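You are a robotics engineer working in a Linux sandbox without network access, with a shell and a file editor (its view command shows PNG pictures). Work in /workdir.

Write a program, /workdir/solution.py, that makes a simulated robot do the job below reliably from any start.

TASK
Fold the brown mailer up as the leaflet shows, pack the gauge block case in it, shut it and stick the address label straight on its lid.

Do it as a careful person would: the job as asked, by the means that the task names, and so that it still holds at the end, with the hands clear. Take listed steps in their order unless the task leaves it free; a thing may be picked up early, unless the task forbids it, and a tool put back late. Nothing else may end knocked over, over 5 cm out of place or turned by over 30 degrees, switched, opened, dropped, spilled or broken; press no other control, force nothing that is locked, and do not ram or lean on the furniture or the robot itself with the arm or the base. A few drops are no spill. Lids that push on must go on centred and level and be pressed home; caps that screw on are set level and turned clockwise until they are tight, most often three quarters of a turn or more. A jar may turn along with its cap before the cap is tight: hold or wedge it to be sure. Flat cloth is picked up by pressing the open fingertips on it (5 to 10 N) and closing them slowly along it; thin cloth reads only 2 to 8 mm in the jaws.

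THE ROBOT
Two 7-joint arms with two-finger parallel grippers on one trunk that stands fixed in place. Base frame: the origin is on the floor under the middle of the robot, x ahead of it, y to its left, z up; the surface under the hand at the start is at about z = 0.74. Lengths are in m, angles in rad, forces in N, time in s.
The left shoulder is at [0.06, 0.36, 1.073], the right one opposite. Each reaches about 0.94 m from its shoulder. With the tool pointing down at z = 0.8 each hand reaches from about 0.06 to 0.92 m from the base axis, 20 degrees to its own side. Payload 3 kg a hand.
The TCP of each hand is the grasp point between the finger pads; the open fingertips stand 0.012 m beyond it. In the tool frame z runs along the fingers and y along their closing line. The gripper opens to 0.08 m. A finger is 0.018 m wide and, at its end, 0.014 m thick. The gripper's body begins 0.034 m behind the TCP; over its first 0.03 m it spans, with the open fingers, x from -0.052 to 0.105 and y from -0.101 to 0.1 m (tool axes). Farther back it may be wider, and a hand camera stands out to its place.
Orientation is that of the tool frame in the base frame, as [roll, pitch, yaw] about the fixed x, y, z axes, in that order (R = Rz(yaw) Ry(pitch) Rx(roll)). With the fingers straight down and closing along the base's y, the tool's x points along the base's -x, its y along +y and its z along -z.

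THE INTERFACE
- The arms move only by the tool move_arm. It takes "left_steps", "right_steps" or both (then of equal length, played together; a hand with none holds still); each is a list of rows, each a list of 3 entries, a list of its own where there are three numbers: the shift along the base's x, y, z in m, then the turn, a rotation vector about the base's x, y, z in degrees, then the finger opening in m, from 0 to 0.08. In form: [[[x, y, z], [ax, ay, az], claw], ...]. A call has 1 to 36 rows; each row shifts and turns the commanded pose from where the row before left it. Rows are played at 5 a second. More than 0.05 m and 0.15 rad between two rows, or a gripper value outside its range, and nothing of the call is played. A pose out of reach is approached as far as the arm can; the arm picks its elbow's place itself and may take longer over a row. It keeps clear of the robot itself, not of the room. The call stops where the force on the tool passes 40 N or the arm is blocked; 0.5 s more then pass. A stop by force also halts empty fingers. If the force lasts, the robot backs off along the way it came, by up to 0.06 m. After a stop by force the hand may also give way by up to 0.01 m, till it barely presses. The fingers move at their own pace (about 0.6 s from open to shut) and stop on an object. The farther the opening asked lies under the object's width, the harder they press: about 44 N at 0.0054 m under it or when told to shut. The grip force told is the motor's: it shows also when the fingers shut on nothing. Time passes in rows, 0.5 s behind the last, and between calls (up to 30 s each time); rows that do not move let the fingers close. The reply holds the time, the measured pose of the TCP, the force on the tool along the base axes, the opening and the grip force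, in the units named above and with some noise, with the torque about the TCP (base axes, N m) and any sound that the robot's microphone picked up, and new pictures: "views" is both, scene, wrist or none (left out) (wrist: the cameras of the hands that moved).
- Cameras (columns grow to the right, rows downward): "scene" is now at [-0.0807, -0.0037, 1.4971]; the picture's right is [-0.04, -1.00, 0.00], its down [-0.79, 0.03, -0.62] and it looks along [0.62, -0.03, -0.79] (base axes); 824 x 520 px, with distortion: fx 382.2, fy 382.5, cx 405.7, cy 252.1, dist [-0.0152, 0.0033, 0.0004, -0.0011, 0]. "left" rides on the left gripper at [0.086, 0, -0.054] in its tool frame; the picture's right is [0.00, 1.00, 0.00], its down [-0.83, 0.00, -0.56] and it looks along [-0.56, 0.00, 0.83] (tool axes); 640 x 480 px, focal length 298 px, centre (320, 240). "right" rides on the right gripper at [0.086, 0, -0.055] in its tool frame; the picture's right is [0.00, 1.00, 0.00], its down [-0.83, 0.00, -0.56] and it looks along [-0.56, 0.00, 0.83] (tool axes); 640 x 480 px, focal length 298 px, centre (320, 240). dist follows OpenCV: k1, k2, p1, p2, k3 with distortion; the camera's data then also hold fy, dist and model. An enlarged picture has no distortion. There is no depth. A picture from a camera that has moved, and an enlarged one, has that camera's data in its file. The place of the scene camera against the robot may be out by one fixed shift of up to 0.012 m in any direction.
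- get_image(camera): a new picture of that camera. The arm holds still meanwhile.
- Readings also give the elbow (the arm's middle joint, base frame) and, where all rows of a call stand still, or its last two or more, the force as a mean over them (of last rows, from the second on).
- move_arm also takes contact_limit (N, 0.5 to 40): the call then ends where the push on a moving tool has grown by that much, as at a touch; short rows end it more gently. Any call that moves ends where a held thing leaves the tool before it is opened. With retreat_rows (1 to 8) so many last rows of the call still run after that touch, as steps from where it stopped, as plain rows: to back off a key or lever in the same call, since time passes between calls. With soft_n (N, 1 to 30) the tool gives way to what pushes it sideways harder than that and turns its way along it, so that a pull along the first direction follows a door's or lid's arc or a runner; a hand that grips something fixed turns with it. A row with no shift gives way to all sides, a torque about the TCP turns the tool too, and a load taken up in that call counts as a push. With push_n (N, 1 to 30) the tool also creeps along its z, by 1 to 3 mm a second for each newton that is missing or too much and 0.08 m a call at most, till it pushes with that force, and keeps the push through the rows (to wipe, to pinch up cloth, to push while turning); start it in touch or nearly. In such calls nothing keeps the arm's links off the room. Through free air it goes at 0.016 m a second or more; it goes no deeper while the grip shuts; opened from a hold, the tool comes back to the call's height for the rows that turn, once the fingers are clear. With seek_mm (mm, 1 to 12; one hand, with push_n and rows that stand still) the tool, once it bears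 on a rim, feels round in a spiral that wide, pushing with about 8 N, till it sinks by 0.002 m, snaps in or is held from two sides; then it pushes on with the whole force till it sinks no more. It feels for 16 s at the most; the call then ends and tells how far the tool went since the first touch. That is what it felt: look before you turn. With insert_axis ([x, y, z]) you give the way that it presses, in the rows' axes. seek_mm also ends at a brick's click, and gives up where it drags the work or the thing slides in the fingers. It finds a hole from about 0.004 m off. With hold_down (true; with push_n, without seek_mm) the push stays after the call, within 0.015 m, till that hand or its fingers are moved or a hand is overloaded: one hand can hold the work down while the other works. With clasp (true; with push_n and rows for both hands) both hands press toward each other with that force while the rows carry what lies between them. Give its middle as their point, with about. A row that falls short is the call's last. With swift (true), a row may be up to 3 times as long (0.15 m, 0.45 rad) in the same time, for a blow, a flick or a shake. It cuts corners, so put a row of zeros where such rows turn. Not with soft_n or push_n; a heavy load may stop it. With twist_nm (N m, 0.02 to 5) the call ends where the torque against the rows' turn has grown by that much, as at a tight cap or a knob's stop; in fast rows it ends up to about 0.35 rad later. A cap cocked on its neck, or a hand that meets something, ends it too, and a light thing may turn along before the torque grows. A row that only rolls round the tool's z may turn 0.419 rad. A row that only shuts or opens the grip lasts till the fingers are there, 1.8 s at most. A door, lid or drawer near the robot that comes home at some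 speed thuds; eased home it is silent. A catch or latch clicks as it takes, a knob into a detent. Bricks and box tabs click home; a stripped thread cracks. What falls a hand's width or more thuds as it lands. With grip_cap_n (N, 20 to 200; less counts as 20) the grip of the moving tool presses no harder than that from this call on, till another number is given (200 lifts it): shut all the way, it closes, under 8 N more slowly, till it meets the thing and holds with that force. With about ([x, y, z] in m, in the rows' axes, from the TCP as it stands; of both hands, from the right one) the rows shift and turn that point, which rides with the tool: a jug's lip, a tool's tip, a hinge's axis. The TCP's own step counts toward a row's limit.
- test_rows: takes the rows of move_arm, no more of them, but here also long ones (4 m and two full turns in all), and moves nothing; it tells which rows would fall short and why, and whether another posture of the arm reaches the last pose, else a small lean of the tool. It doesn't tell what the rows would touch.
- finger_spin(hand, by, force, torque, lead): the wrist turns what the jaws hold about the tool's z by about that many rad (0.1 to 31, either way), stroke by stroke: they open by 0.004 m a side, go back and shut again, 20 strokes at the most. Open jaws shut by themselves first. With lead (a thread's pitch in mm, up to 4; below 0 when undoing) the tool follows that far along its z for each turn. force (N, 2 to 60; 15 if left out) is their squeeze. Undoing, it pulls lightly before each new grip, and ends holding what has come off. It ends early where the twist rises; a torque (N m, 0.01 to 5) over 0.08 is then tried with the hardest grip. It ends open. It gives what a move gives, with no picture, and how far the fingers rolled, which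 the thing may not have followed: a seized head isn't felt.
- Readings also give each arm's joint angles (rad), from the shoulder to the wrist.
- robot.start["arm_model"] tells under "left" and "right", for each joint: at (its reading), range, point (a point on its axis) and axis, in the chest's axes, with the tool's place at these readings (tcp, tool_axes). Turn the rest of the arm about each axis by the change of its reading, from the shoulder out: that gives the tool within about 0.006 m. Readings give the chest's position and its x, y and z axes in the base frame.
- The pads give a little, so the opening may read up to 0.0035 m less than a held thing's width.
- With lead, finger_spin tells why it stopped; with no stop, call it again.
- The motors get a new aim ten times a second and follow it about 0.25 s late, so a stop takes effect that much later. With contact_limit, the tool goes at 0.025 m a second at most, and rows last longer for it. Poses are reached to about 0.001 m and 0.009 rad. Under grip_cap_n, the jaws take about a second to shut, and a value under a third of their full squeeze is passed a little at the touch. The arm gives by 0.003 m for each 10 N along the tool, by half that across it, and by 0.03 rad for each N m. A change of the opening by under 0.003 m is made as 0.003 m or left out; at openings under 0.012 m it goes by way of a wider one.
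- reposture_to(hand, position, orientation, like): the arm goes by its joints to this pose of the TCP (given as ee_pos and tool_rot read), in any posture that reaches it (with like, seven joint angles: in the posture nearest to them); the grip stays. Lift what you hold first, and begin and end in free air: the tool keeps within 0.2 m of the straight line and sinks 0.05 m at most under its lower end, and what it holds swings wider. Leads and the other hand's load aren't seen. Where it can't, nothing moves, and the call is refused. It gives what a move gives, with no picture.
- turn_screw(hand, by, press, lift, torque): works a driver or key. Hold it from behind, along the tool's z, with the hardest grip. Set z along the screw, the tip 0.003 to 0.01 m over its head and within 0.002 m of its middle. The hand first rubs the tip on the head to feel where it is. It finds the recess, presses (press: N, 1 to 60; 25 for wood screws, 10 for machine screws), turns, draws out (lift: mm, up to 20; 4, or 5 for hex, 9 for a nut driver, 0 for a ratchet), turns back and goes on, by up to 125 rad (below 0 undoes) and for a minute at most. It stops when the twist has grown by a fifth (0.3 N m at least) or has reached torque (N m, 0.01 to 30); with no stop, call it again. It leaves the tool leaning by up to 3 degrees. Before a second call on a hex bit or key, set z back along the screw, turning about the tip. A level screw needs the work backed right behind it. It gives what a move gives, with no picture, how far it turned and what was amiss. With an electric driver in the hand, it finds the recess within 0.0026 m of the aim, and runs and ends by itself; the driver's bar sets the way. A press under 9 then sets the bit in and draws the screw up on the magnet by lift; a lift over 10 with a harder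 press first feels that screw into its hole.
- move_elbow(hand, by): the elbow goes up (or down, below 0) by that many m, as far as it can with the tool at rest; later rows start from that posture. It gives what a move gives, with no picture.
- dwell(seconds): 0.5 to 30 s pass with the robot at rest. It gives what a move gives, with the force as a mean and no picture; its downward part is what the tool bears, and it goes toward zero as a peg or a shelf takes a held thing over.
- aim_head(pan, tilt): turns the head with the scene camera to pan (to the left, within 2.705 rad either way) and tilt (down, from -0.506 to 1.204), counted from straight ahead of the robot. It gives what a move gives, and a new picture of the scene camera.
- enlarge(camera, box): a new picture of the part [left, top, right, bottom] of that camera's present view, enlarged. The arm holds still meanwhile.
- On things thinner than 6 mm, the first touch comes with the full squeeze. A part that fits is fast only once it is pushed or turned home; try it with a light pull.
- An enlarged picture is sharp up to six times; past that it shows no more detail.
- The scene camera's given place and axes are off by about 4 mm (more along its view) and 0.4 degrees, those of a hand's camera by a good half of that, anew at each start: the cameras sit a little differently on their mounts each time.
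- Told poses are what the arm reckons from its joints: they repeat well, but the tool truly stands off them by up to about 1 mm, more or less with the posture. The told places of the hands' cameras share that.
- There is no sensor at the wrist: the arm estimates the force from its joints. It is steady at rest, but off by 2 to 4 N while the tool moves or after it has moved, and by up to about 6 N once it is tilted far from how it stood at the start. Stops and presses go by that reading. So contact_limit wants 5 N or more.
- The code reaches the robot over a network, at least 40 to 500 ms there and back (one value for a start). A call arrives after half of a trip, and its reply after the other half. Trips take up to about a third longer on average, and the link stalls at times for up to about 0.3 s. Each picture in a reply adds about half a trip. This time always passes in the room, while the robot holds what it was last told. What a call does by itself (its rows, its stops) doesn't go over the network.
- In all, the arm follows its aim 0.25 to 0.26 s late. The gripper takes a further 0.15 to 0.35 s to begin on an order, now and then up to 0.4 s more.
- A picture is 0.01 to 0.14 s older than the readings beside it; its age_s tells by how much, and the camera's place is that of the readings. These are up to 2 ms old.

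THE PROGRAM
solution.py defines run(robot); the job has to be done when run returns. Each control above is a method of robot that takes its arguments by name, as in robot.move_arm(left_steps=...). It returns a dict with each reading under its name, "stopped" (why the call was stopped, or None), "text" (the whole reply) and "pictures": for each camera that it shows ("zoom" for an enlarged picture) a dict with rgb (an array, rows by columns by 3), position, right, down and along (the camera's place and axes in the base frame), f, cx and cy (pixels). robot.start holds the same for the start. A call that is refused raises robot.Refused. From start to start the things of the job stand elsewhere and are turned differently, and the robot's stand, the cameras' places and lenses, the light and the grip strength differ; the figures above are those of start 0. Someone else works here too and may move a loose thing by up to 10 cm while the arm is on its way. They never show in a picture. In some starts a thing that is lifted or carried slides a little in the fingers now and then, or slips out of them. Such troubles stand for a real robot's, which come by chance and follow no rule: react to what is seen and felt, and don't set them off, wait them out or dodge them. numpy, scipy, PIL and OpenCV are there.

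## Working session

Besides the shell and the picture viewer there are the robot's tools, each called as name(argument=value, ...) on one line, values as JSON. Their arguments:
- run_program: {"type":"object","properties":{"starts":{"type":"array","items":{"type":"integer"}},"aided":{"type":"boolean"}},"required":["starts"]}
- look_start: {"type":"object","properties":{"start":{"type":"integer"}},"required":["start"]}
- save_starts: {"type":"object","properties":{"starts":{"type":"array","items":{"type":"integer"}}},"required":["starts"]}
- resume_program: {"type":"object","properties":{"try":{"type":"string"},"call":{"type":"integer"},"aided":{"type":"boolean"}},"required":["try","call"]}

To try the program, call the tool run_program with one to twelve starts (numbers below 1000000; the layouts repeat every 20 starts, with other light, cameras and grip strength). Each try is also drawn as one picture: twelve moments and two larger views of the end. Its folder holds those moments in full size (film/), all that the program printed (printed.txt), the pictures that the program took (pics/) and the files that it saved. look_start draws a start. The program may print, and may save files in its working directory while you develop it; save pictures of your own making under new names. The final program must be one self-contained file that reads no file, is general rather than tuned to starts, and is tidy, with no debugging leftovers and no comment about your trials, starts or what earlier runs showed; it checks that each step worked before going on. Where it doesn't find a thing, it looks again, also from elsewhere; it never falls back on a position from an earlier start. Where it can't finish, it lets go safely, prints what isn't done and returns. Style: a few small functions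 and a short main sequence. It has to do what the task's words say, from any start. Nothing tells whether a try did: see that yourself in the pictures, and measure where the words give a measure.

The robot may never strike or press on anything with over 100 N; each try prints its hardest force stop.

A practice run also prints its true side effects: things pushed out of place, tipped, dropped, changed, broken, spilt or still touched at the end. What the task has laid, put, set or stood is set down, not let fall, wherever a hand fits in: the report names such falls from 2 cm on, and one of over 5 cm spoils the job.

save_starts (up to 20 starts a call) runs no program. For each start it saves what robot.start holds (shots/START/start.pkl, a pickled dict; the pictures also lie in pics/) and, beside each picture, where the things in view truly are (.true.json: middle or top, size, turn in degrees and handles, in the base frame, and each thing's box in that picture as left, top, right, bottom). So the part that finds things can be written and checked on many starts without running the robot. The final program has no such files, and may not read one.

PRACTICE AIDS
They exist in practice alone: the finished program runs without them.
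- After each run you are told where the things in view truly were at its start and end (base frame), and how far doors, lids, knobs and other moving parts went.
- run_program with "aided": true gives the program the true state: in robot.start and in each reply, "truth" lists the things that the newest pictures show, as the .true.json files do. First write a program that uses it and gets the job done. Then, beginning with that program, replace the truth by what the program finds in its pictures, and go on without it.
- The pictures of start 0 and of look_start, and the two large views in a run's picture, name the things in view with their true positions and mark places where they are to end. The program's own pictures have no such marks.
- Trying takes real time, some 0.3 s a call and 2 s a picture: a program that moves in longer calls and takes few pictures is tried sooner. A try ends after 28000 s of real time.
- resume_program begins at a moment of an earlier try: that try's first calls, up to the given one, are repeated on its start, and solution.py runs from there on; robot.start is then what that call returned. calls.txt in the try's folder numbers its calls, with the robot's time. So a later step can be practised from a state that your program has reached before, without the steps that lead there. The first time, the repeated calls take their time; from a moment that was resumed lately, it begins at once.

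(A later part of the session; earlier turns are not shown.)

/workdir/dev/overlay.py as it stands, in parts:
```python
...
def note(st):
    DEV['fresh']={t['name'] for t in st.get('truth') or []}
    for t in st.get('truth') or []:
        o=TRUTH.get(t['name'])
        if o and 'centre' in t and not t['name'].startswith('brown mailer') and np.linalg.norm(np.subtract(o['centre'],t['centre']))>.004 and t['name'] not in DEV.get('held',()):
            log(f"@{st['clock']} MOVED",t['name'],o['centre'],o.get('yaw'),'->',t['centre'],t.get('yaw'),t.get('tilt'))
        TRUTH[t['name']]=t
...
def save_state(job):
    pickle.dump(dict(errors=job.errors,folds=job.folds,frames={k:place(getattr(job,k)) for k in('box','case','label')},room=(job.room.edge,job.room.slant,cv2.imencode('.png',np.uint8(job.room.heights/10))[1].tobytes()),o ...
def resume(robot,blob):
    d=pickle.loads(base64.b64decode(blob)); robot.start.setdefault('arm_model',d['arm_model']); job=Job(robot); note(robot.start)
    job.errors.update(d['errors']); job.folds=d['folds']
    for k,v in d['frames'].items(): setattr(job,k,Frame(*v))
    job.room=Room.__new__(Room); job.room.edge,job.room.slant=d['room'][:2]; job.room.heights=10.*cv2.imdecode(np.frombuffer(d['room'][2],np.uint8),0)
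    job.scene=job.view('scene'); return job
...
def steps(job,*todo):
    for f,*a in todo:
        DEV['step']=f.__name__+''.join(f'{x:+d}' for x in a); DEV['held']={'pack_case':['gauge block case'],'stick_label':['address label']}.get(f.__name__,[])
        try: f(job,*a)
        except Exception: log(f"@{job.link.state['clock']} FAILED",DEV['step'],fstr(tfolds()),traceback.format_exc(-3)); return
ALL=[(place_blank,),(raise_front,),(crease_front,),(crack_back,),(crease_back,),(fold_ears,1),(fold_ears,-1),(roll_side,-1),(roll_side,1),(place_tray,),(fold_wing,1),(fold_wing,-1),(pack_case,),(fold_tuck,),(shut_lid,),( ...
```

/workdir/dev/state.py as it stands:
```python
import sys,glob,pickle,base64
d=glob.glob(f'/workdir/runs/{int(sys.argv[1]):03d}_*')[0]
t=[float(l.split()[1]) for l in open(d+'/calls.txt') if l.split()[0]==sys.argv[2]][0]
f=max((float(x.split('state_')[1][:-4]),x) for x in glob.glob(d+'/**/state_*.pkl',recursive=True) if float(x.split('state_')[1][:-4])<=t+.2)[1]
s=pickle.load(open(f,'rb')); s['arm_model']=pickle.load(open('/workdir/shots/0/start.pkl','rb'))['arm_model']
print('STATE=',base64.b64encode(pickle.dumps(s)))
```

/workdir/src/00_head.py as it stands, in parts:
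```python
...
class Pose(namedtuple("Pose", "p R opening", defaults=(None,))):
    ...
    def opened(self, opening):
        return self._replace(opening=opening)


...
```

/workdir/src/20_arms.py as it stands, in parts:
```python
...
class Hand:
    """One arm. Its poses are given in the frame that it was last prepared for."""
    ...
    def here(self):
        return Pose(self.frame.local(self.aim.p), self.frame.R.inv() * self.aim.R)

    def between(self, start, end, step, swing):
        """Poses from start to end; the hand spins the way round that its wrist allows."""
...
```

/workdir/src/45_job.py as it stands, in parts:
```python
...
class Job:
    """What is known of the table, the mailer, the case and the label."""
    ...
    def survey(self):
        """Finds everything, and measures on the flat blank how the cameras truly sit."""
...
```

```bash
cd /workdir && cat src/50_steps.py src/55_place.py src/60_pack.py
```

```text
# ---------------------------------------------------------------- folding

SETTING_TIME = 6


def raise_front(job):
    """The left hand lifts the front wall by friction on its edge while the right one holds the blank."""
    holder, hand = job.hands[RIGHT], job.hands[LEFT]
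    hold, start = holding(45, 56, tool(0, 0, 27), 80), at_front(106, 0, -24)
    lift = [at_front(*np.add(arc(52.5, np.interp(a, [25, 45, 90], [44, 45, 46]), a), (0, 0.45)), -24) for a in sweep(4, 92, 4)]
    job.prepare({holder: [hold], hand: [start, *lift]}, out=40)
    holder.press(hold, 25, (0, -8))
    table = hand.feel_table(start)
    hand.go(at_front(106, table + 1.3, -24), at_front(101, table + 1.3, -24), at_front(96.5, table + 2, -24), step=1)
    hand.go(*lift)
    hand.go(*lift[-3:-10:-2], at_front(95, 36, -24), at_front(100, 60, -24), step=8)
    job.expect({"front": 47})


def crease_front(job, top=156):
    holder, hand = job.hands[RIGHT], job.hands[LEFT]
    hold = holding(55, 88, tool(0, 0, 27), 80)
    push = [at_front(*arc(52.5, 38, a), -30) for a in sweep(job.folds["front"], top, 4)]
    start = push[0].moved(y=-16)
    job.prepare({holder: [hold], hand: [start, *push]}, out=40)
    holder.press(hold, 20, (0, -3))
    hand.descend(start)
    hand.go(*push, step=10)
    job.link.wait(SETTING_TIME)
    hand.go(*[at_front(*arc(52.5, 38, a), -30) for a in sweep(top - 4, 72, 8)], at_front(70, 80, -30), step=10)
    job.expect({"front": 92})


def crack_back(job):
    """Tips the floor up against the held back wall, so that wall and lid stay off the table."""
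    holder, hand = job.hands[RIGHT], job.hands[LEFT]
    hold, grip = holding(62, 74, tool(90, 60, 14), 0), on_front(LEFT, job.folds["front"])
    hinge = np.array([0, 52.5, CARD / 2])

    def tipped(angle):
        return Pose(hinge + turn("x", -angle).apply(grip.p - UP - hinge), turn("x", -angle) * grip.R)

    job.prepare({hand: [grip.backed(60), grip, tipped(20), tipped(42)], holder: [hold]}, out=40)
    hand.pinch(grip, 2)
    holder.press(hold, 22)
    hand.go(*map(tipped, sweep(2, 42, 2)))
    job.link.wait(4)
    hand.go(*map(tipped, sweep(39, 24, 3)))
    holder.go(hold.moved(18, 26, 45), hold.moved(48, 96, 125), step=20)
    hand.go(*map(tipped, sweep(21, 0, 3)))
    hand.let_go(1.5)
    job.expect({"back": 21})


def crease_back(job, top=154):
    holder, hand = job.hands[LEFT], job.hands[RIGHT]
    lift = [under_lid(a) for a in sweep(job.folds["back"] - 6, 98, 3)]
    slide = [behind_back(100, r) for r in sweep(172, 38, 8)]
    push = [behind_back(a, 38) for a in sweep(103, top, 3)]
    job.prepare({holder: [on_flap(LEFT)], hand: [lift[0].moved(y=4), *lift, *slide, *push]})
    holder.press(on_flap(LEFT), 20)
    hand.descend(lift[0].moved(y=4))
    hand.go(*lift, *slide, *push)
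    job.link.wait(SETTING_TIME)
    hand.go(*[behind_back(a, 38) for a in sweep(top - 4, 75, 5)])
    hand.go(hand.here._replace(p=np.array([-15, 120, 55])), hand.here._replace(p=np.array([0, 150, 230])), step=15)
    job.expect({"back": 91})


def overbend(hand, pose_at, start, top, rest):
    """Folds a flap well past square, lets the crease set and eases off."""
    hand.reach(pose_at(start))
    hand.go(*map(pose_at, sweep(start, top, 6)[1:]))
    hand.link.wait(SETTING_TIME)
    hand.go(*map(pose_at, sweep(top - 8, rest, 8)))


def fold_ears(job, side, top=154):
    holder, hand = job.hands[-side], job.hands[side]
    ears = [(partial(at_back_ear, side), -32), (partial(at_front_ear, side), -50)]
    path = [pose for pose_at, start in ears for pose in (pose_at(start).backed(60), *map(pose_at, sweep(start, top, 20)))]
    job.prepare({holder: [on_flap(-side)], hand: path})
    holder.press(on_flap(-side), 20)
    for pose_at, start in ears:
        overbend(hand, pose_at, start, top, 80)
        hand.go(hand.here.moved(z=70), step=20)
    job.expect({f"{hand.name} back ear": 90, f"{hand.name} front ear": 90})


def roll_side(job, side):
    """Curls the liner, raises the side wall round the ears, rolls the liner over them and seats its tabs."""
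    holder, hand, at = job.hands[-side], job.hands[side], partial(at_side, side)
    grip = on_front(-side, job.folds["front"])
    curl = [at(*np.add(arc(141, 49, a), (0, 0.45))) for a in sweep(4, 72, 4)]
    uncurl = [at(*arc(141, np.interp(a, [24, 68], [60, 50]), a)) for a in sweep(64, 24, 8)]
    lift = [at(*np.add(arc(88, np.interp(a, [18, 40], [101, 97]), a), (1, -17))) for a in (*sweep(20, 40, 2), *sweep(44, 60, 4))]
    stand = [at(*arc(88, np.interp(a, [54, 110], [83, 76]), a)) for a in sweep(58, 110, 4)]
    roll = [over_liner(side, a) for a in sweep(60, 115, 5)]
    close = [astride_side(side, np.interp(w, [24, 48], [36, roll[-1].p[2]]), w).moved(x=side * (4.7 - w / 2))
             for w in sweep(44, 24, 4) for _ in range(3)]
    job.prepare({holder: [grip.backed(60), grip], hand: [at(200, 0), *stand, *roll, *close]}, out=40)
    holder.pinch(grip, 2)
    table = hand.feel_table(at(200, 0))
    hand.go(at(200, table + 1.3), at(195, table + 1.3), at(190.5, table + 1.9), step=1)
    hand.go(*curl, *uncurl, at(198, 14))
    hand.go(at(188, 14), *lift[:11], step=4)
    hand.go(*lift[11:], *stand)
    hand.go(*roll, *close)
    seat_tabs(hand)
    holder.let_go(1.5)
    job.expect({f"{hand.name} {part}": 90 for part in ("wall", "rim", "liner")})


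def seat_tabs(hand):
    """Squeezes the rolled wall and presses its rim down with the palm until both tabs click into the floor."""
    at, link = partial(astride_side, hand.side), hand.link
    link.clicks = 0
    hand.go(at(24, 24), step=3)
    hand.jaws(16, 3)
    hand.jaws(10, 3)
    hand.go(at(10, 10), step=1)
    for _ in range(4):
        if link.clicks >= 2:
            break
        hand.jaws(0, 5, grip_cap_n=20)
        hand.go(*[at(10, 0, twist) for twist in (2, 4, 2, 0, -2, 0)])
        hand.go(at(9.6, 0, 1), at(9.4, 13, 1), at(9.2, 13, 0.5), at(9, 13), at(9.5, 13), at(10, 13))
    hand.go(at(24, 13), step=3, grip_cap_n=200)
    hand.jaws(20)
    hand.go(at(90, 20), step=15)


def fold_wing(job, side, top=162):
    holder, hand = job.hands[-side], job.hands[side]
    grip = on_tuck(-side, job.shape()["tuck"][..., 1].mean())
    path = [at_wing(side, a) for a in sweep(-24, top, 12)]
    job.prepare({hand: [path[0].backed(60), *path], holder: [grip.backed(60), grip]}, out=70)
    holder.pinch(grip, 2.5)
    overbend(hand, partial(at_wing, side), -24, top, 78)
    hand.go(hand.here.backed(60), hand.here.backed(60).moved(side * 100, 0, 100), step=20)
    holder.let_go(1.5)
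    holder.go(holder.here.moved(-side * 100, 0, 30))
    job.expect({f"{hand.name} wing": 92})


def fold_tuck(job, top=108):
    hand = job.hands[RIGHT]
    path = [over_tuck(a) for a in (*sweep(0, 39, 3), *sweep(43, top, 4))]
    job.prepare({hand: [path[0].backed(60), *path]})
    hand.reach(path[0].backed(8))
    hand.go(path[0], step=2)
    hand.go(*path)
    job.link.wait(SETTING_TIME)
    hand.go(*map(over_tuck, sweep(top - 8, 64, 8)))
    job.expect({"tuck": 63})


def shut_lid(job, bend=110):
    """The left hand swings the lid down while the right one keeps the tuck flap behind the front wall."""
    hand, guide, rest = job.hands[LEFT], job.hands[RIGHT], job.folds["tuck"] + 3
    angles = sweep(4.5, 75, 1.5)
    swing = [behind_lid(a) for a in angles]
    tucking = [before_tuck(a - 2, np.interp(a, [68, 75], [bend, 105])) for a in angles]
    home = [behind_lid(a) for a in sweep(76, 97, 1)]
    job.prepare({hand: [behind_lid(0, 5).backed(60), *swing, *home], guide: [before_tuck(2, rest, 5).backed(60), *tucking]})
    hand.reach(behind_lid(0, 5))
    guide.reach(before_tuck(2, rest, 5))
    job.link.play({hand: [behind_lid(3)], guide: [before_tuck(2, a) for a in sweep(rest, bend, 4)]})
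    job.link.play({hand: swing, guide: tucking})
    guide.go(guide.here.moved(0, -30, 20), step=10)
    hand.go(*home)
    job.link.wait(SETTING_TIME)
    hand.go(*map(behind_lid, sweep(95, 70, 3)))
    guide.go(guide.here.moved(0, -40, 40))
    job.expect({"lid": 90, "tuck": 90})


# ---------------------------------------------------------------- making room

def route(room, clearance, points, start, goal):
    """Frames by which a thing with these points gets from start to goal without brushing anything."""
    first, last = np.r_[start.origin[:2], start.yaw], np.r_[goal.origin[:2], goal.yaw]
    last[2] = first[2] + (last[2] - first[2] + 180) % 360 - 180
    spots = (first[:2] + last[:2]) / 2 + grid(sweep(-120, 120, 20), sweep(-140, 140, 20))
    spots = spots[room.behind_edge(spots) > 55]
    routes = np.array([[first, [*spot, np.interp(early, [0, 1], [first[2], end])],
                        [*spot, np.interp(late, [0, 1], [first[2], end])], [*last[:2], end]]
                       for spot in spots for early, late in ((0, 0), (0, 0.5), (0, 1), (0.5, 0.5), (0.5, 1), (1, 1))
                       for end in (last[2], last[2] - 360 * np.sign(last[2] - first[2])) if abs(end - first[2]) < 225])
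    legs = np.diff(routes, axis=1)
    gaps = np.concatenate([clearance(points, routes[:, :3] + share * legs) for share in sweep(0.07, 1, 0.07)], 1)
    cost = (np.minimum(gaps - 25, 0) ** 2).mean(1) + np.linalg.norm(legs, axis=2).sum(1) / 10
    best = routes[cost.argmin()]
    return [Frame(*place) for a, b in zip(best, best[1:]) for place in np.linspace(a, b, 2 + int(abs(b[2] - a[2]) / 10))[1:]]


def handiest(job, options, clearance):
    """Of these (hand, path in the base frame), the one that is both within easy reach and clear of things."""
    def merit(option):
        hand, path = option
        gap = clearance(underside(hand_parts(path)), [0, 0, 0])
        return min(hand.posture(Frame(), [path[0].raised(HOVER), *path])[1], 1, 0.5 + gap / 20)

    merits = [merit(option) for option in options]
    return *options[np.argmax(merits)], max(merits)


def drag(job, frames, top, opening, cameras, clearance):
    """Presses the fingertips on a flat thing and slides it through these frames."""
    options = [(hand, [frame.pose(tip_at((0, 0, top), tool(camera), opening)) for frame in frames])
               for hand in job.hands.values() for camera in cameras]
    hand, path, _ = handiest(job, options, clearance)
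    hand.prepare(Frame(), path)
    hand.press(path[0], 16)
    sunk = hand.here.p[2] - path[0].p[2]
    hand.go(*[pose.moved(z=sunk) for pose in path[1:]], step=10)
    hand.go(hand.here.moved(z=10), step=3)


def folding_site(job):
    """A place near the table's edge where the flat blank and the hands round it are clear of everything."""
    poses = [under_lid(a) for a in (12, 25, 40, 60, 80)]
    for side in HANDS:
        poses += [on_flap(side), at_side(side, 200, 0), at_back_ear(side, -32).backed(60), at_back_ear(side, -32)]
    places = grid(job.room.edge + sweep(70, 150, 10), sweep(-260, 200, 10), sweep(-102, -78, 6))
    gap = job.room.clearance(job.loose())(underside(hand_parts(poses) + job.mailer().slabs), places)
    wanted = [max(job.room.edge + 75, 350), 0, -90]
    return Frame(*places[np.argmax(np.minimum(gap, 35) - np.abs(places - wanted) @ [0.1, 0.03, 0.6])])


def place_blank(job):
    goal, clearance = folding_site(job), job.room.clearance(job.loose())
    frames = route(job.room, clearance, underside(job.mailer().slabs), job.box, goal)
    drag(job, [job.box, *frames], CARD, 80, (0, 90, 180, 270), clearance)
    job.box = goal
    job.look()


def packing_site(job):
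    """A place for the tray with room for the hands, away from the case and from the way to the label."""
    poses = [behind_lid(0, 5).backed(60), behind_lid(0), behind_lid(50), behind_lid(97), before_tuck(73, 105)]
    for side in HANDS:
        poses += [at_wing(side, -24).backed(60), at_wing(side, -24), at_wing(side, 160), on_label(-25, 67, 45, side)]
    tray = underside(job.mailer().slabs)
    places = grid(sweep(max(job.room.edge + 110, 430), 600, 10), sweep(-260, 160, 10), sweep(-70, -40, 10))
    picking = hand_parts([job.label.pose(on_label(y, 75, 35, LEFT)) for y in (-60, -28)])
    gap = np.minimum(job.room.clearance(job.loose())(underside(hand_parts(poses) + [tray]), places),
                     job.room.clearance([part for part in picking if part[:, 2].min() < 65])(tray[tray[:, 2] < 55], places))
    gap = np.minimum(gap, np.linalg.norm(places[:, :2] - job.case.origin[:2], axis=1) - 200)
    return Frame(*places[np.argmax(np.minimum(gap, 35) - np.abs(places - [490, -30, -60]) @ [0.1, 0.03, 0.4])])


def place_tray(job):
    """The left hand carries the tray by its front wall."""
    hand, goal = job.hands[LEFT], packing_site(job)
    frames = route(job.room, job.room.clearance(job.loose()), underside(job.mailer().slabs), job.box, goal)
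    grip = Pose(np.array([-35, -53, 40.0]), tool(180), 30)
    path = [frame.pose(grip.moved(z=6).opened(0)) for frame in (job.box, *frames)]
    hand.prepare(Frame(), [job.box.pose(grip), *path])
    hand.pinch(job.box.pose(grip), 0)
    hand.go(*path, step=15)
    hand.go(hand.here.moved(z=-5.5), step=2)
    hand.let_go(0)
    job.box = goal
    job.look()


# ---------------------------------------------------------------- packing and labelling

CASE_GRIP = tip_at((-35, 0, 1), tool(180, 180, 20.5))
SLANTED = Rotation.from_euler("xyz", (34.6, 17.1, 11.5), degrees=True)


def carrying(middle, R=Rotation.identity(), opening=0):
    """The hand with the gripped case's middle at this point."""
    return Pose(np.array(middle) + R.apply(CASE_GRIP.p), R * CASE_GRIP.R, opening)


def case_grips(job, case):
    """For either end of the case, the right hand's way from gripping it to the front of the tray."""
    x, y, _ = job.box.local(case.origin)
    onward = [job.box.pose(carrying(spot)) for spot in ((x, min(y, -130), 112), (0, -130, 112))]
    ends = [Frame(*case.origin[:2], case.yaw + half_turn) for half_turn in (0, 180)]
    return [(job.hands[RIGHT], [end.pose(carrying((0, 0, 12), opening=80)), end.pose(carrying((0, 0, 112))), *onward])
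            for end in ends]


def pack_case(job):
    """Lowers the case slantwise, so that the hand fits in beside the lid, and lets go once it is on the floor."""
    job.case = job.locate(GAUGE_CASE)
    hand, path, merit = handiest(job, case_grips(job, job.case), job.room.clearance(job.loose()[1:]))
    inward = [job.box.pose(carrying(spot, SLANTED)) for spot in ((0, -62, 110), (0, -10, 90), (0, 3, 60), (0, 4, 45))]
    hand.prepare(Frame(), path + inward)
    hand.reach(path[0])
    hand.jaws(0, 3)
    if not 45 < hand.measured().opening < 56:
        raise Trouble("the case is not between the fingers")
    hand.go(path[1], step=15)
    hand.go(*path[2:], *inward[:2], step=20)
    hand.go(inward[2], step=5)
    hand.go(inward[3], step=2)
    hand.jaws(58, 4)
    hand.go(inward[1].opened(58), job.box.pose(carrying((0, -100, 160), SLANTED, 58)), step=10)
    job.look()


def on_label(y, z, pitch, camera_side, opening=0):
    """The fingertips at this spot of the label's middle line, pointing along it and down by pitch."""
    return tip_at((0, y, z), tool(mirror(camera_side, 0), 270, 90 - pitch), opening)


def stick_label(job):
    """Takes the label by its free end, lays its far end on the lid, lowers the rest and peels the finger off."""
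    job.label = job.locate(WAITING_LABEL)
    target = Frame(*job.box.point([19, 0, 0])[:2], job.box.yaw)
    options = []
    for hand in job.hands.values():
        for side in HANDS:
            take = [on_label(y, z, 35, side, w) for y, z, w in ((-58, 81, 30), (-28, 75, 30), (-28, 90, 0), (-34, 135, 0))]
            lay = [on_label(y, z, 48, side) for y, z in ((-8, 135), (-8, 106), (-8, 99), (-15, 84), (-19, 73), (-21, 66))]
            options.append((hand, [*map(job.label.pose, take), *map(target.pose, lay)]))
    hand, path, _ = handiest(job, options, job.room.clearance([]))
    hand.prepare(Frame(), path)
    hand.descend(path[0])
    hand.go(path[1], step=5)
    hand.jaws(12, 3)
    hand.jaws(0, 3)
    hand.go(*path[2:4], step=4)
    hand.go(*path[4:6], step=15)
    hand.go(*path[6:], step=3)
    hand.jaws(10, 3)
    hand.go(hand.here.moved(*-22 * heading(target.yaw + 90)), step=1.5)
    hand.go(hand.here.backed(40), step=10)
    job.look()


def press_label(job):
    hand = job.hands[RIGHT]
    dabs = [tip_at((19 + x, y, 48.6 - 0.05 * (52.5 - y)), tool(0)) for x in (-19, 0, 19) for y in (27, 9, -9, -27)]
    job.prepare({hand: dabs})
    hand.descend(dabs[0].raised(58))
    hand.go(*[pose for dab in dabs for pose in (dab.raised(58), dab.raised(52), dab, dab, dab, dab.raised(58))], step=6)
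    job.look()
```

```bash
cd /workdir && cat dev/overlay.py dev/mk.sh dev/fake.py dev/log.sh dev/mont.py dev/layouts.py; nproc; free -g
```

```text
# ======== development overlay
import builtins, pickle, base64, traceback
np.set_printoptions(precision=1,suppress=True,linewidth=220)
_LOG=open('log.txt','w')
def log(*a):
    _LOG.write(' '.join(f'{x:.2f}' if isinstance(x,float) else str(x) for x in a)+'\n'); _LOG.flush()
def print(*a): log("PRINT",*a)
NAMES={'front':'front wall','back':'back wall','lid':'lid','tuck':'tuck flap'}
for _n in('left','right'):
    NAMES.update({f'{_n} back ear':f'{_n} back ear',f'{_n} front ear':f'{_n} front ear',f'{_n} wall':f'{_n} outer wall',f'{_n} rim':f'{_n} wall top',f'{_n} liner':f'{_n} inner wall',f'{_n} wing':f'{_n} lid wing'})
def short(n): return ''.join(w[0] for w in NAMES[n].split()).upper()
TRUTH={}; DEV=dict(use_truth=True,n=0,verbose=False,save=True,fresh=set())
def tframe(name):
    t=TRUTH[name]; return np.array([t['centre'][0]*1e3,t['centre'][1]*1e3,t['yaw']])
def tfolds(): return {k:TRUTH['brown mailer '+v]['now'] for k,v in NAMES.items() if 'brown mailer '+v in TRUTH}
def fstr(f,keys=None): return ' '.join(f'{short(k)}={f[k]:.0f}' for k in (keys or NAMES) if k in f and (keys or abs(f[k])>1.5))
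def place(F): return np.r_[F.origin[:2],F.yaw]
def dpl(a,b,m=360): d=a-b; d[2]=(d[2]+m/2)%m-m/2; return d
def note(st):
    DEV['fresh']={t['name'] for t in st.get('truth') or []}
    for t in st.get('truth') or []:
        o=TRUTH.get(t['name'])
        if o and 'centre' in t and not t['name'].startswith('brown mailer') and np.linalg.norm(np.subtract(o['centre'],t['centre']))>.004 and t['name'] not in DEV.get('held',()):
            log(f"@{st['clock']} MOVED",t['name'],o['centre'],o.get('yaw'),'->',t['centre'],t.get('yaw'),t.get('tilt'))
        TRUTH[t['name']]=t
_call=Link.call
def call(self,control,**a):
    st=_call(self,control,**a); note(st)
    for l in st.get('text','').split('\n'):
        if l and not l.startswith(('clock','left_','right_','chest','head','left joints','right joints','stopped: None','taken','stops so far','truth')) and 'times; it has' not in l: log(f"@{st['clock']} >>",l[:150])
    if control=='move_arm':
        for h in self.hands.values():
            f=np.linalg.norm(h.reading('contact_force'))
            if f>DEV.get('fmax',(0,))[0]: DEV['fmax']=(round(float(f)),h.name,f"@{st['clock']}")
        if DEV['verbose']: log(f"  @{st['clock']}",*[x for h in self.hands.values() if h.name+'_steps' in a for x in(h.name[0],h.frame.local(h.measured().p),'f',h.force(),'w',round(h.measured().opening,1))],fstr(tfolds(),DEV.get('show')),tframe('brown mailer') if TRUTH else '')
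    return st
Link.call=call
_posture=Hand.posture
def posture(self,frame,path):
    q,e=_posture(self,frame,path); DEV['ease']=e; return q,e
Hand.posture=posture
_prepare=Hand.prepare
def prepare(self,frame,path,out=0):
    try: _prepare(self,frame,path,out)
    finally:
        if DEV.get('ease',1)<0.7: log('   ease',self.name,float(DEV['ease']),len(path))
Hand.prepare=prepare
_feel=Hand.feel_table
def feel(self,pose):
    r=_feel(self,pose); log('   table',self.name,float(r),self.force()); return r
Hand.feel_table=feel
def save_views(job,views,tag,**more):
    if not DEV['save']: return
    DEV['n']+=1
    pickle.dump(dict(tag=tag,views=[(v.camera,{**v.picture,'rgb':cv2.imencode('.png',v.picture['rgb'])[1]},cv2.imencode('.png',np.uint8(v.hidden))[1]) for v in views],errors=job.errors,box=place(job.box),folds=dict(job.folds),truth=dict(TRUTH),tfolds=tfolds(),fresh=DEV['fresh'],clock=job.link.state['clock'],**more),open(f"look{DEV['n']:02d}.pkl",'wb'))
def save_state(job):
    pickle.dump(dict(errors=job.errors,folds=job.folds,frames={k:place(getattr(job,k)) for k in('box','case','label')},room=(job.room.edge,job.room.slant,cv2.imencode('.png',np.uint8(job.room.heights/10))[1].tobytes()),openings={s:h.aim.opening for s,h in job.hands.items()}),open(f"state_{job.link.state['clock']}.pkl",'wb'))
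def resume(robot,blob):
    d=pickle.loads(base64.b64decode(blob)); robot.start.setdefault('arm_model',d['arm_model']); job=Job(robot); note(robot.start)
    job.errors.update(d['errors']); job.folds=d['folds']
    for k,v in d['frames'].items(): setattr(job,k,Frame(*v))
    job.room=Room.__new__(Room); job.room.edge,job.room.slant=d['room'][:2]; job.room.heights=10.*cv2.imdecode(np.frombuffer(d['room'][2],np.uint8),0)
    job.scene=job.view('scene'); return job
_cal=Job.calibrate
def calibrate(self,views):
    save_views(self,[self.scene,*views],'calibrate'); _cal(self,views)
    log('calibrated',*[np.round(e,2).tolist() for e in self.errors.values()],'box err',dpl(place(self.box),tframe('brown mailer')) if TRUTH else '')
Job.calibrate=calibrate
_views=Job.views
def views(self):
    v=_views(self); DEV['views']=v; return v
Job.views=views
_look=Job.look
def look(self,changed=()):
    before=dict(self.folds); b0=place(self.box)
    try: r=_look(self,changed)
    finally: save_views(self,DEV['views'],DEV.get('step',''),changed=list(changed),before=before,box0=b0)
    if TRUTH:
        tf=tfolds(); log(f"@{self.link.state['clock']} look",DEV.get('step',''),'true',tframe('brown mailer'),fstr(tf),'| err',dpl(place(self.box),tframe('brown mailer')),' '.join(f'{short(k)}{self.folds[k]-tf[k]:+.0f}' for k in tf if abs(self.folds[k]-tf[k])>2.5),'F',*DEV.pop('fmax',()))
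        if DEV['use_truth']: self.box=Frame(*tframe('brown mailer')); self.folds.update(tf)
    else: log(f"@{self.link.state['clock']} look",DEV.get('step',''),place(self.box),fstr(self.folds),'F',*DEV.pop('fmax',()))
    save_state(self); return r
Job.look=look
_locate=Job.locate
def locate(self,thing):
    F=_locate(self,thing); log('located',thing.name,place(F),'err',dpl(place(F),tframe(thing.name),180) if thing.name in TRUTH else ''); return F
Job.locate=locate
_handiest=handiest
def handiest(job,options,clearance):
    r=_handiest(job,options,clearance); log('   handiest',r[0].name,[i for i,o in enumerate(options) if o[1] is r[1]],float(r[2])); return r
def steps(job,*todo):
    for f,*a in todo:
        DEV['step']=f.__name__+''.join(f'{x:+d}' for x in a); DEV['held']={'pack_case':['gauge block case'],'stick_label':['address label']}.get(f.__name__,[])
        try: f(job,*a)
        except Exception: log(f"@{job.link.state['clock']} FAILED",DEV['step'],fstr(tfolds()),traceback.format_exc(-3)); return
ALL=[(place_blank,),(raise_front,),(crease_front,),(crack_back,),(crease_back,),(fold_ears,1),(fold_ears,-1),(roll_side,-1),(roll_side,1),(place_tray,),(fold_wing,1),(fold_wing,-1),(pack_case,),(fold_tuck,),(shut_lid,),(stick_label,),(press_label,)]
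#!/bin/bash
# mk.sh [run call]: solution.py = sources + overlay + stdin; with run/call embeds the state saved at or before that call as STATE
cd /workdir; { cat src/*.py dev/overlay.py; if [ -n "$1" ]; then python3 dev/state.py $1 $2; fi; cat -; } > solution.py; python3 -m py_compile solution.py
"""Kinematic stand-in for the robot, to catch programming errors and check sites offline."""
import sys,os,pickle,time; sys.path.insert(0,'/workdir/dev'); os.chdir('/tmp')
from layouts import truth
import glob
for f in sorted(glob.glob('/workdir/src/*.py')): exec(open(f).read())
exec(open('/workdir/dev/overlay.py').read()); log=builtins.print; DEV['save']=False
class Fake:
    class Refused(Exception): pass
    def __init__(s,n): s.start=pickle.load(open(f'/workdir/shots/{n}/start.pkl','rb')); s.st=dict(s.start,text='',clock=0); s.rows=0
    def move_arm(s,**a):
        for h in('left','right'):
            for d,r,w in a.get(h+'_steps',[]):
                assert np.linalg.norm(d)<.05 and np.linalg.norm(np.radians(r))<.15 and 0<=w<=.08,(d,r,w)
                s.st[h+'_ee_pos']=np.add(s.st[h+'_ee_pos'],d); s.st[h+'_tool_rot']=(Rotation.from_rotvec(r,degrees=True)*Rotation.from_euler('xyz',s.st[h+'_tool_rot'])).as_euler('xyz')
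                s.st[h+'_gripper_width']=max(w,.05 if DEV.get('step')=='pack_case' else .002); s.rows+=1
        return s.st
    def reposture_to(s,hand,position,orientation,like): s.st.update({hand+'_ee_pos':position,hand+'_tool_rot':orientation,hand+'_joint angles':like}); return s.st
    def dwell(s,seconds): return s.st
Hand.press=lambda self,pose,*a:self.descend(pose)
Job.look=lambda self,changed=():self.stand_back(self.box.point([0,30,0]))
Job.locate=lambda self,thing:self.case if thing is GAUGE_CASE else self.label
def setup(n):
    T=truth(n); job=Job(Fake(n)); fr=lambda k:np.array([T[k]['centre'][0]*1e3,T[k]['centre'][1]*1e3,T[k]['yaw']])
    job.box,job.case,job.label=[Frame(*fr(k)) for k in('brown mailer','gauge block case','address label')]
    V=[View(c,job.link.state['pictures'][c],job.errors) for c in job.errors]; _cal(job,V)
    job.room=Room(V[0],[*map(job.box.point,job.mailer().slabs),*job.loose()]); return job
if __name__=='__main__':
    for n in map(int,sys.argv[1:]):
        t0=time.time(); job=setup(n); print('=====',n,'edge',job.room.edge,place(job.box))
        for st in ALL:
            steps(job,st)
            if 'place' in st[0].__name__: log(st[0].__name__,place(job.box))
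        log('rows',job.link.robot.rows,'cpu',time.time()-t0)
#!/bin/bash
cd /workdir; d=${2:-$(ls -dt runs/* | head -1)}; date +%T; python3 - $d ${1:-220} <<'P'
import sys,re,glob
d=sys.argv[1]; C=[(int(l.split()[0]),float(l.split()[1])) for l in open(d+'/calls.txt') if l[0].isdigit()]
for l in open(glob.glob(d+'/**/log.txt',recursive=True)[0]):
    l=re.sub(r'@([\d.]+)',lambda m:'#%d'%min(C,key=lambda c:abs(c[1]-float(m[1])))[0],l.rstrip())
    print(re.sub(r' +',' ',l)[:int(sys.argv[2])])
P
import sys,glob,cv2,numpy as np,os
def mont(files,out,cols=None,w=None):
    ims=[cv2.imread(f) for f in files]
    n=len(ims); cols=cols or (1 if n==1 else 2 if n<=4 else 3 if n<=9 else 4)
    w=w or min(824,1800//cols)
    ims=[cv2.resize(i,(w,int(i.shape[0]*w/i.shape[1])),interpolation=cv2.INTER_AREA) for i in ims]
    h=max(i.shape[0] for i in ims)
    W=np.zeros((h*((n+cols-1)//cols),w*cols,3),np.uint8)
    for k,(i,f) in enumerate(zip(ims,files)):
        cv2.putText(i,os.path.basename(f)[:-4],(3,14),0,0.5,(0,0,255),1,cv2.LINE_AA)
        W[k//cols*h:k//cols*h+i.shape[0],k%cols*w:k%cols*w+w]=i
    cv2.imwrite(out,W)
if __name__=='__main__':
    # mont.py run pattern [from to] [cols] [w]
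    run=sys.argv[1]
    d=sorted(glob.glob('/workdir/runs/*'),key=os.path.getmtime)[-1] if run=='last' else glob.glob(f'/workdir/runs/{int(run):03d}_*')[0]
    f=sorted(glob.glob(f'{d}/pics/*{sys.argv[2]}*.png'))
    if len(sys.argv)>4: f=[x for x in f if int(sys.argv[3])<=int(os.path.basename(x).split('_')[0])<=int(sys.argv[4])]
    mont(f,'/workdir/dev/m.png',*map(int,sys.argv[5:])); print(d,len(f))
import sys; sys.path.insert(0,'/workdir/dev')
from rect import *
import pickle
def truth(s):
    T={}
    for c in ['scene','left','right']:
        for t in json.load(open(f'/workdir/shots/{s}/pics/000_{c}.true.json'))['things']: T[t['name']]=t
    return T
if __name__=='__main__':
    S=360; out=[]
    for s in range(20):
        c=load(f'shots/{s}/pics/000_scene.png')
        Y,X=np.meshgrid(np.arange(0.5,-0.55,-1/S),np.arange(0.95,0.15,-1/S)); u=proj(c,np.stack([X,Y,X*0+.74],-1)).astype(np.float32)
        im=cv2.remap(c['rgb'][:,:,::-1].copy(),u[...,0],u[...,1],cv2.INTER_LINEAR)
        P=lambda x,y:(int((0.5-y)*S),int((0.95-x)*S))
        for x in np.arange(.2,.95,.1): cv2.line(im,P(x,.5),P(x,.48),(0,0,255),1); cv2.putText(im,f'{x:.1f}',P(x,.48),0,.3,(0,0,255))
        for y in np.arange(-.5,.5,.1): cv2.line(im,P(.15,y),P(.18,y),(0,0,255),1+(abs(y)<.01))
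        for k,t in truth(s).items():
            if 'size' in t and 'centre' in t:
                a=np.radians(t['yaw']); e=np.array([np.cos(a),np.sin(a)]); f=np.array([-e[1],e[0]])
                cv2.polylines(im,[np.array([P(*(t['centre'][:2]+i*e*t['size'][0]/2+j*f*t['size'][1]/2)) for i,j in((1,1),(1,-1),(-1,-1),(-1,1))])],True,(0,255,0),1)
        cv2.putText(im,str(s),(30,20),0,.7,(255,0,0),2); out.append(im)
    cv2.imwrite('dev/m.png',np.vstack([np.hstack(out[i:i+5]) for i in range(0,20,5)]))
2
               total        used        free      shared  buff/cache   available
Mem:               3           0           3           0           0           3
Swap:              0           0           0
```

```bash
cd /workdir && dev/mk.sh <<'E'
def run(robot):
    job=Job(robot); note(robot.start); job.survey(); save_state(job); steps(job,*ALL)
E
(timeout 1500 python3 dev/fake.py 0 6 1 11 17 18 > dev/fake.out 2>&1 &)
```

```text
(no output)
```

run_program(starts=[0], aided=true)

```text
start 0: the program ran to its end; ended at 83 s after 42 calls; force stops 1, the hardest at 40 N; side effects: none; picture: runs/073_start0/film.png
truly, at the start (base frame, m): brown mailer middle [0.465, -0.039, 0.741], turned -104.0 degrees; gauge block case middle [0.558, -0.265, 0.752], turned -106.0 degrees; brown mailer inside top [0.469, -0.04, 0.743], turned -104.0 degrees; address label middle [0.559, 0.198, 0.815], turned -59.0 degrees; label feeder middle [0.596, 0.221, 0.777], turned -59.0 degrees; brown mailer left inner wall middle [0.506, 0.124, 0.741], turned to 0.0 degrees (shut 90.0, open 0.0); brown mailer right wall top middle [0.43, -0.176, 0.741], turned to 0.0 degrees (shut 90.0, open 0.0); brown mailer right inner wall middle [0.424, -0.202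, 0.741], turned to 0.0 degrees (shut 90.0, open 0.0); brown mailer right back ear middle [0.512, -0.162, 0.741], turned to 0.0 degrees (shut 90.0, open 0.0); brown mailer left wall top middle [0.499, 0.097, 0.741], turned to 0.0 degrees (shut 90.0, open 0.0); brown mailer right outer wall middle [0.437, -0.149, 0.741], turned to -0.0 degrees (shut 90.0, open 0.0); brown mailer left outer wall middle [0.492, 0.07, 0.741], turned to -0.0 degrees (shut 90.0, open 0.0); small round plug gauge middle [0.48, -0.407, 0.786], turned -90.0 degrees; brown mailer right lid wing middle [0.591, -0.169, 0.741], turned to 0.0 degrees (shut 90.0, open 0.0); brown mailer left back ear middle [0.564, 0.046, 0.741], turned to 0.0 degrees (shut 90.0, open 0.0); brown mailer right front ear middle [0.365, -0.125, 0.741], turned to -0.0 degrees (shut 90.0, open 0.0)
truly, at the end (base frame, m): brown mailer middle [0.397, -0.034, 0.741], turned -100.0 degrees; gauge block case middle [0.558, -0.265, 0.752], turned -106.0 degrees; brown mailer inside top [0.401, -0.034, 0.743], turned -100.0 degrees; address label middle [0.559, 0.198, 0.815], turned -59.0 degrees; brown mailer front wall middle [0.322, -0.021, 0.742], turned to 0.1 degrees (shut 90.0, open 0.0); brown mailer right front ear middle [0.305, -0.127, 0.742], turned to 0.1 degrees (shut 90.0, open 0.0); brown mailer left front ear middle [0.34, 0.085, 0.742], turned to 0.3 degrees (shut 90.0, open 0.0); brown mailer back wall middle [0.473, -0.047, 0.742], turned to 0.0 degrees (shut 90.0, open 0.0); brown mailer right outer wall middle [0.378, -0.145, 0.742], turned to 0.3 degrees (shut 90.0, open 0.0); brown mailer left outer wall middle [0.416, 0.078, 0.742], turned to 0.0 degrees (shut 90.0, open 0.0); brown mailer right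 wall top middle [0.374, -0.173, 0.742], turned to -0.0 degrees (shut 90.0, open 0.0); brown mailer left wall top middle [0.421, 0.105, 0.742], turned to -0.0 degrees (shut 90.0, open 0.0); brown mailer right back ear middle [0.454, -0.152, 0.742], turned to 0.0 degrees (shut 90.0, open 0.0); brown mailer left back ear middle [0.49, 0.06, 0.742], turned to 0.2 degrees (shut 90.0, open 0.0); brown mailer right inner wall middle [0.369, -0.2, 0.742], turned to -0.0 degrees (shut 90.0, open 0.0); brown mailer left inner wall middle [0.425, 0.132, 0.742], turned to -0.0 degrees (shut 90.0, open 0.0)
truly, parts that move: brown mailer left inner wall turns from 90 (shut) to 0 (open) degrees: 0 at the start, 0 to 0 on the way, -0 at the end; brown mailer right wall top turns from 90 (shut) to 0 (open) degrees: 0 at the start, 0 to 0 on the way, -0 at the end; brown mailer right inner wall turns from 90 (shut) to 0 (open) degrees: 0 at the start, 0 to 0 on the way, -0 at the end; brown mailer right back ear turns from 90 (shut) to 0 (open) degrees: 0 at the start, 0 to 0 on the way, 0 at the end; brown mailer left wall top turns from 90 (shut) to 0 (open) degrees: 0 at the start, 0 to 0 on the way, -0 at the end; brown mailer right outer wall turns from 90 (shut) to 0 (open) degrees: -0 at the start, -0 to 0.3 on the way, 0.3 at the end; brown mailer left outer wall turns from 90 (shut) to 0 (open) degrees: -0 at the start, -0 to -0 on the way, 0 at the end; brown mailer right lid wing turns from 90 (shut) to 0 (open) degrees: 0 at the start, 0 to 0 on the way, 0 at the end
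```

```bash
cd /workdir && dev/log.sh; cat dev/fake.out
```

```text
17:11:48
calibrated [-3.95, -0.89, -2.84, -0.05, 0.23, -0.11] [-0.79, -0.98, -2.9, 0.06, -0.05, 0.09] [-1.2, -1.34, -0.24, -0.18, 0.07, -0.18] box err [-1.1 -1.7 -0. ]
located gauge block case [ 559.5 -267.6 -105.4] err [ 1.5 -2.6 0.6]
located address label [557.7 198.4 -58.7] err [-1.3 0.4 0.3]
 handiest left [1] 1.00
#41 >> stopped in row 16 (left hand): the force on the tool passed its limit at 40 N (the readings are from after the stop); the commanded pose is now the me
#42 FAILED place_blank Traceback (most recent call last):
 File "solution.py", line 1023, in drag
 hand.go(*[pose.moved(z=sunk) for pose in path[1:]], step=10)
 ~~~~~~~^^^^^^^^^^^^^^^^^^^^^^^^^^^^^^^^^^^^^^^^^^^^^^^^^^^^^
 File "solution.py", line 272, in go
 self.link.play({self: poses}, step, **options)
 ~~~~~~~~~~~~~~^^^^^^^^^^^^^^^^^^^^^^^^^^^^^^^^
 File "solution.py", line 214, in play
 raise Trouble(reply["stopped"] or hitch[0])
<run_path>.Trouble: stopped in row 16 (left hand): the force on the tool passed its limit at 40 N (the readings are from after the stop); the commanded pose is now the measured one

PRINT ===== 0 edge 298.0 [ 465.6  -40.5 -104.1]
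   handiest left [1] 1.0
place_blank [368. -50. -90.]
   table left -2.0 [0. 0. 0.]
   ease left 0.4243302474976274 4
   ease right -1.696051540383352 25
   ease right 0.42485478204482935 1
   ease left -0.9313860920577137 25
   ease right 0.2492413940602741 2
   ease left 0.6032189604273283 45
   table left -2.0 [0. 0. 0.]
   ease right 0.21086681126190648 45
   table right -2.0 [0. 0. 0.]
place_tray [470. -40. -60.]
   handiest right [1] -0.7973250150680542
   ease right -0.8869979307318614 8
   handiest right [3] 0.8941118761650557
rows 2095 cpu 6.242737531661987
PRINT ===== 6 edge 248.0 [ 374.8  -30.6 -120.9]
   handiest right [4] 1.0
place_blank [ 318. -100.  -96.]
   ease right 0.4943578959774042 1
   table left -2.0 [0. 0. 0.]
   ease left 0.44341913014509227 4
   ease right -2.760519025013136 25
   ease right -0.43312691561417704 1
   ease left -0.8584055695262962 25
   ease right -0.5922813588301084 2
   ease left 0.6824459235605012 45
   table left -2.0 [0. 0. 0.]
   ease right -0.7009395563359799 45
   table right -2.0 [0. 0. 0.]
place_tray [430. -40. -70.]
   handiest right [0] -0.016948047928461534
   ease right -0.5389753659914924 8
   handiest left [0] 0.36413355235979034
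   ease left 0.3641335523597859 10
rows 2111 cpu 6.62952733039856
PRINT ===== 1 edge 398.0 [544.5 -70.1 -86.5]
   handiest right [4] 1.0
place_blank [ 468. -100.  -90.]
   table left -2.0 [0. 0. 0.]
   ease left 0.6165798944937113 4
   ease right -1.0937041836240706 25
   ease left -0.5028754154935874 25
   table left -2.0 [0. 0. 0.]
   table right -2.0 [0. 0. 0.]
place_tray [508. -30. -60.]
   handiest right [1] -0.6621500253677368
   ease right -2.6105800184302863 8
   handiest left [0] 0.7649598612074934
rows 2101 cpu 6.087892532348633
PRINT ===== 11 edge 302.0 [491.6 -11.2  73.6]
   handiest left [1] 1.0
place_blank [ 372.  -20. -102.]
   table left -2.0 [0. 0. 0.]
   ease left 0.5693065317567281 4
   ease right -1.2182203996244136 25
   ease right 0.10667952110484435 1
   ease left -0.875243920910195 25
   ease right 0.1060449510688614 2
   table left -2.0 [0. 0. 0.]
   ease right -0.11342113092586074 45
   table right -2.0 [0. 0. 0.]
place_tray [470.  20. -60.]
   ease left 0.6138417501906417 18
   handiest right [0] -0.8929307853056789
   ease right -3.236520736702245 8
   handiest left [0] 1.0
rows 2115 cpu 7.6837544441223145
PRINT ===== 17 edge 296.0 [419.8 -60.4 -81.4]
   handiest left [0] 1.0
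place_blank [366. -90. -90.]
   table left -2.0 [0. 0. 0.]
   ease left 0.45789162142094053 4
   ease right -1.9835610973657025 25
   ease right 0.34454912966045936 1
   ease left -0.7011528302111567 25
   ease right 0.08531107202411756 2
   table left -2.0 [0. 0. 0.]
   ease right 0.12432726924513175 45
   table right -2.0 [0. 0. 0.]
place_tray [460.  40. -60.]
   ease left 0.5109227750357093 18
   handiest right [1] -0.8980137110890318
   ease right -0.8980137110890318 8
   handiest left [0] -0.22064977410399145
   ease left -0.22064977410399295 10
rows 2090 cpu 6.3025617599487305
PRINT ===== 18 edge 352.0 [491.4  65.4 126.1]
   handiest left [2] 1.0
place_blank [432. -70. -90.]
   table left -2.0 [0. 0. 0.]
   ease left 0.5042973791449281 4
   ease right -1.3277840240990053 25
   ease left -0.7047599652848646 25
   table left -2.0 [0. 0. 0.]
   table right -2.0 [0. 0. 0.]
place_tray [491.6 -30.  -60. ]
   handiest right [0] -0.9684384782154298
   ease right -2.871972931195949 8
   handiest left [0] 0.43915116575450186
   ease left 0.43915116575449886 10
rows 2134 cpu 7.447970867156982
```

```bash
cd /workdir && ls runs/073_start0 runs/073_start0/film; tail -8 runs/073_start0/calls.txt | cut -c1-400
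```

```text
runs/073_start0:
calls.txt
film
film.png
log.txt
look01.pkl
pics
printed.txt
solution.py
state_59.5.pkl

runs/073_start0/film:
00_0s.png
01_15s.png
02_17s.png
03_25s.png
04_30s.png
05_41s.png
06_46s.png
07_59s.png
08_62s.png
09_70s.png
10_75s.png
11_83s.png
35 66.5 s move_arm
36 70.1 s reposture_to
37 72.5 s move_arm
38 73.7 s move_arm
39 75.5 s move_arm
40 76.9 s move_arm
41 80.7 s move_arm
42 82.5 s dwell
```

View /workdir/runs/073_start0/film.png

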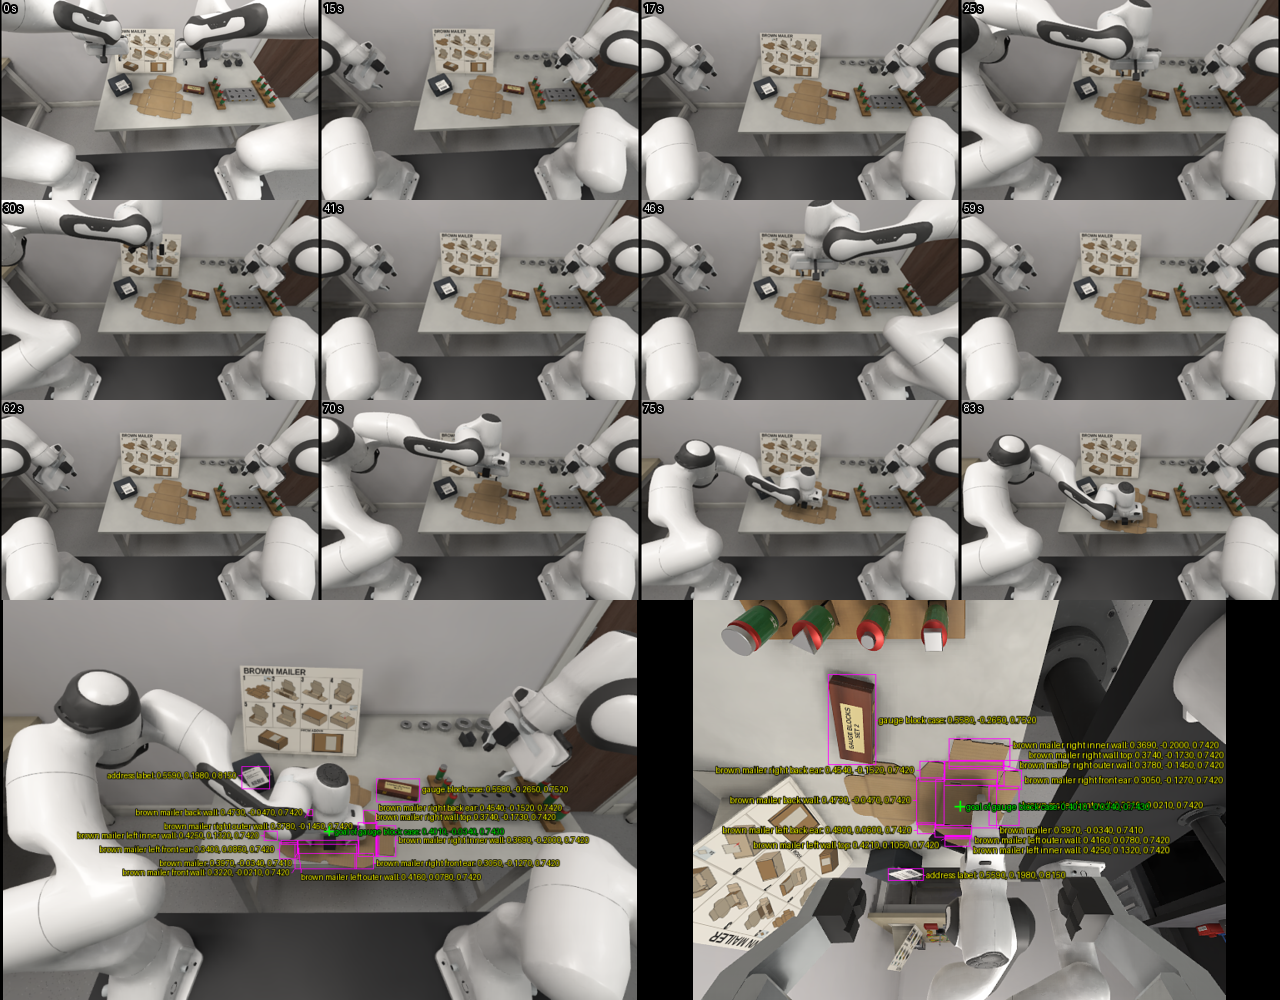

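```bash
cd /workdir && cat dev/state.py && dev/mk.sh 73 33 <<'E'
def run(robot):
    job=resume(robot,STATE); DEV['verbose']=True
    _go=Hand.go
    def go(self,*poses,step=40,**o):
        if step==10:
            for p in poses:
                for q in list(self.between(self.here.opened(80),p,10,0.12)): _go(self,q,step=10)
        else: _go(self,*poses,step=step,**o)
    Hand.go=go
    steps(job,ALL[0])
E
sed -n 28,36p runs/073_start0/calls.txt
```

```text
import sys,glob,pickle,base64
d=glob.glob(f'/workdir/runs/{int(sys.argv[1]):03d}_*')[0]
t=[float(l.split()[1]) for l in open(d+'/calls.txt') if l.split()[0]==sys.argv[2]][0]
f=max((float(x.split('state_')[1][:-4]),x) for x in glob.glob(d+'/**/state_*.pkl',recursive=True) if float(x.split('state_')[1][:-4])<=t+.2)[1]
s=pickle.load(open(f,'rb')); s['arm_model']=pickle.load(open('/workdir/shots/0/start.pkl','rb'))['arm_model']
print('STATE=',base64.b64encode(pickle.dumps(s)))
28 54.7 s get_image
29 55.9 s move_arm
30 59.5 s reposture_to
31 61.7 s get_image
32 62.5 s enlarge
33 63.1 s get_image
34 64.1 s enlarge
35 66.5 s move_arm
36 70.1 s reposture_to
```

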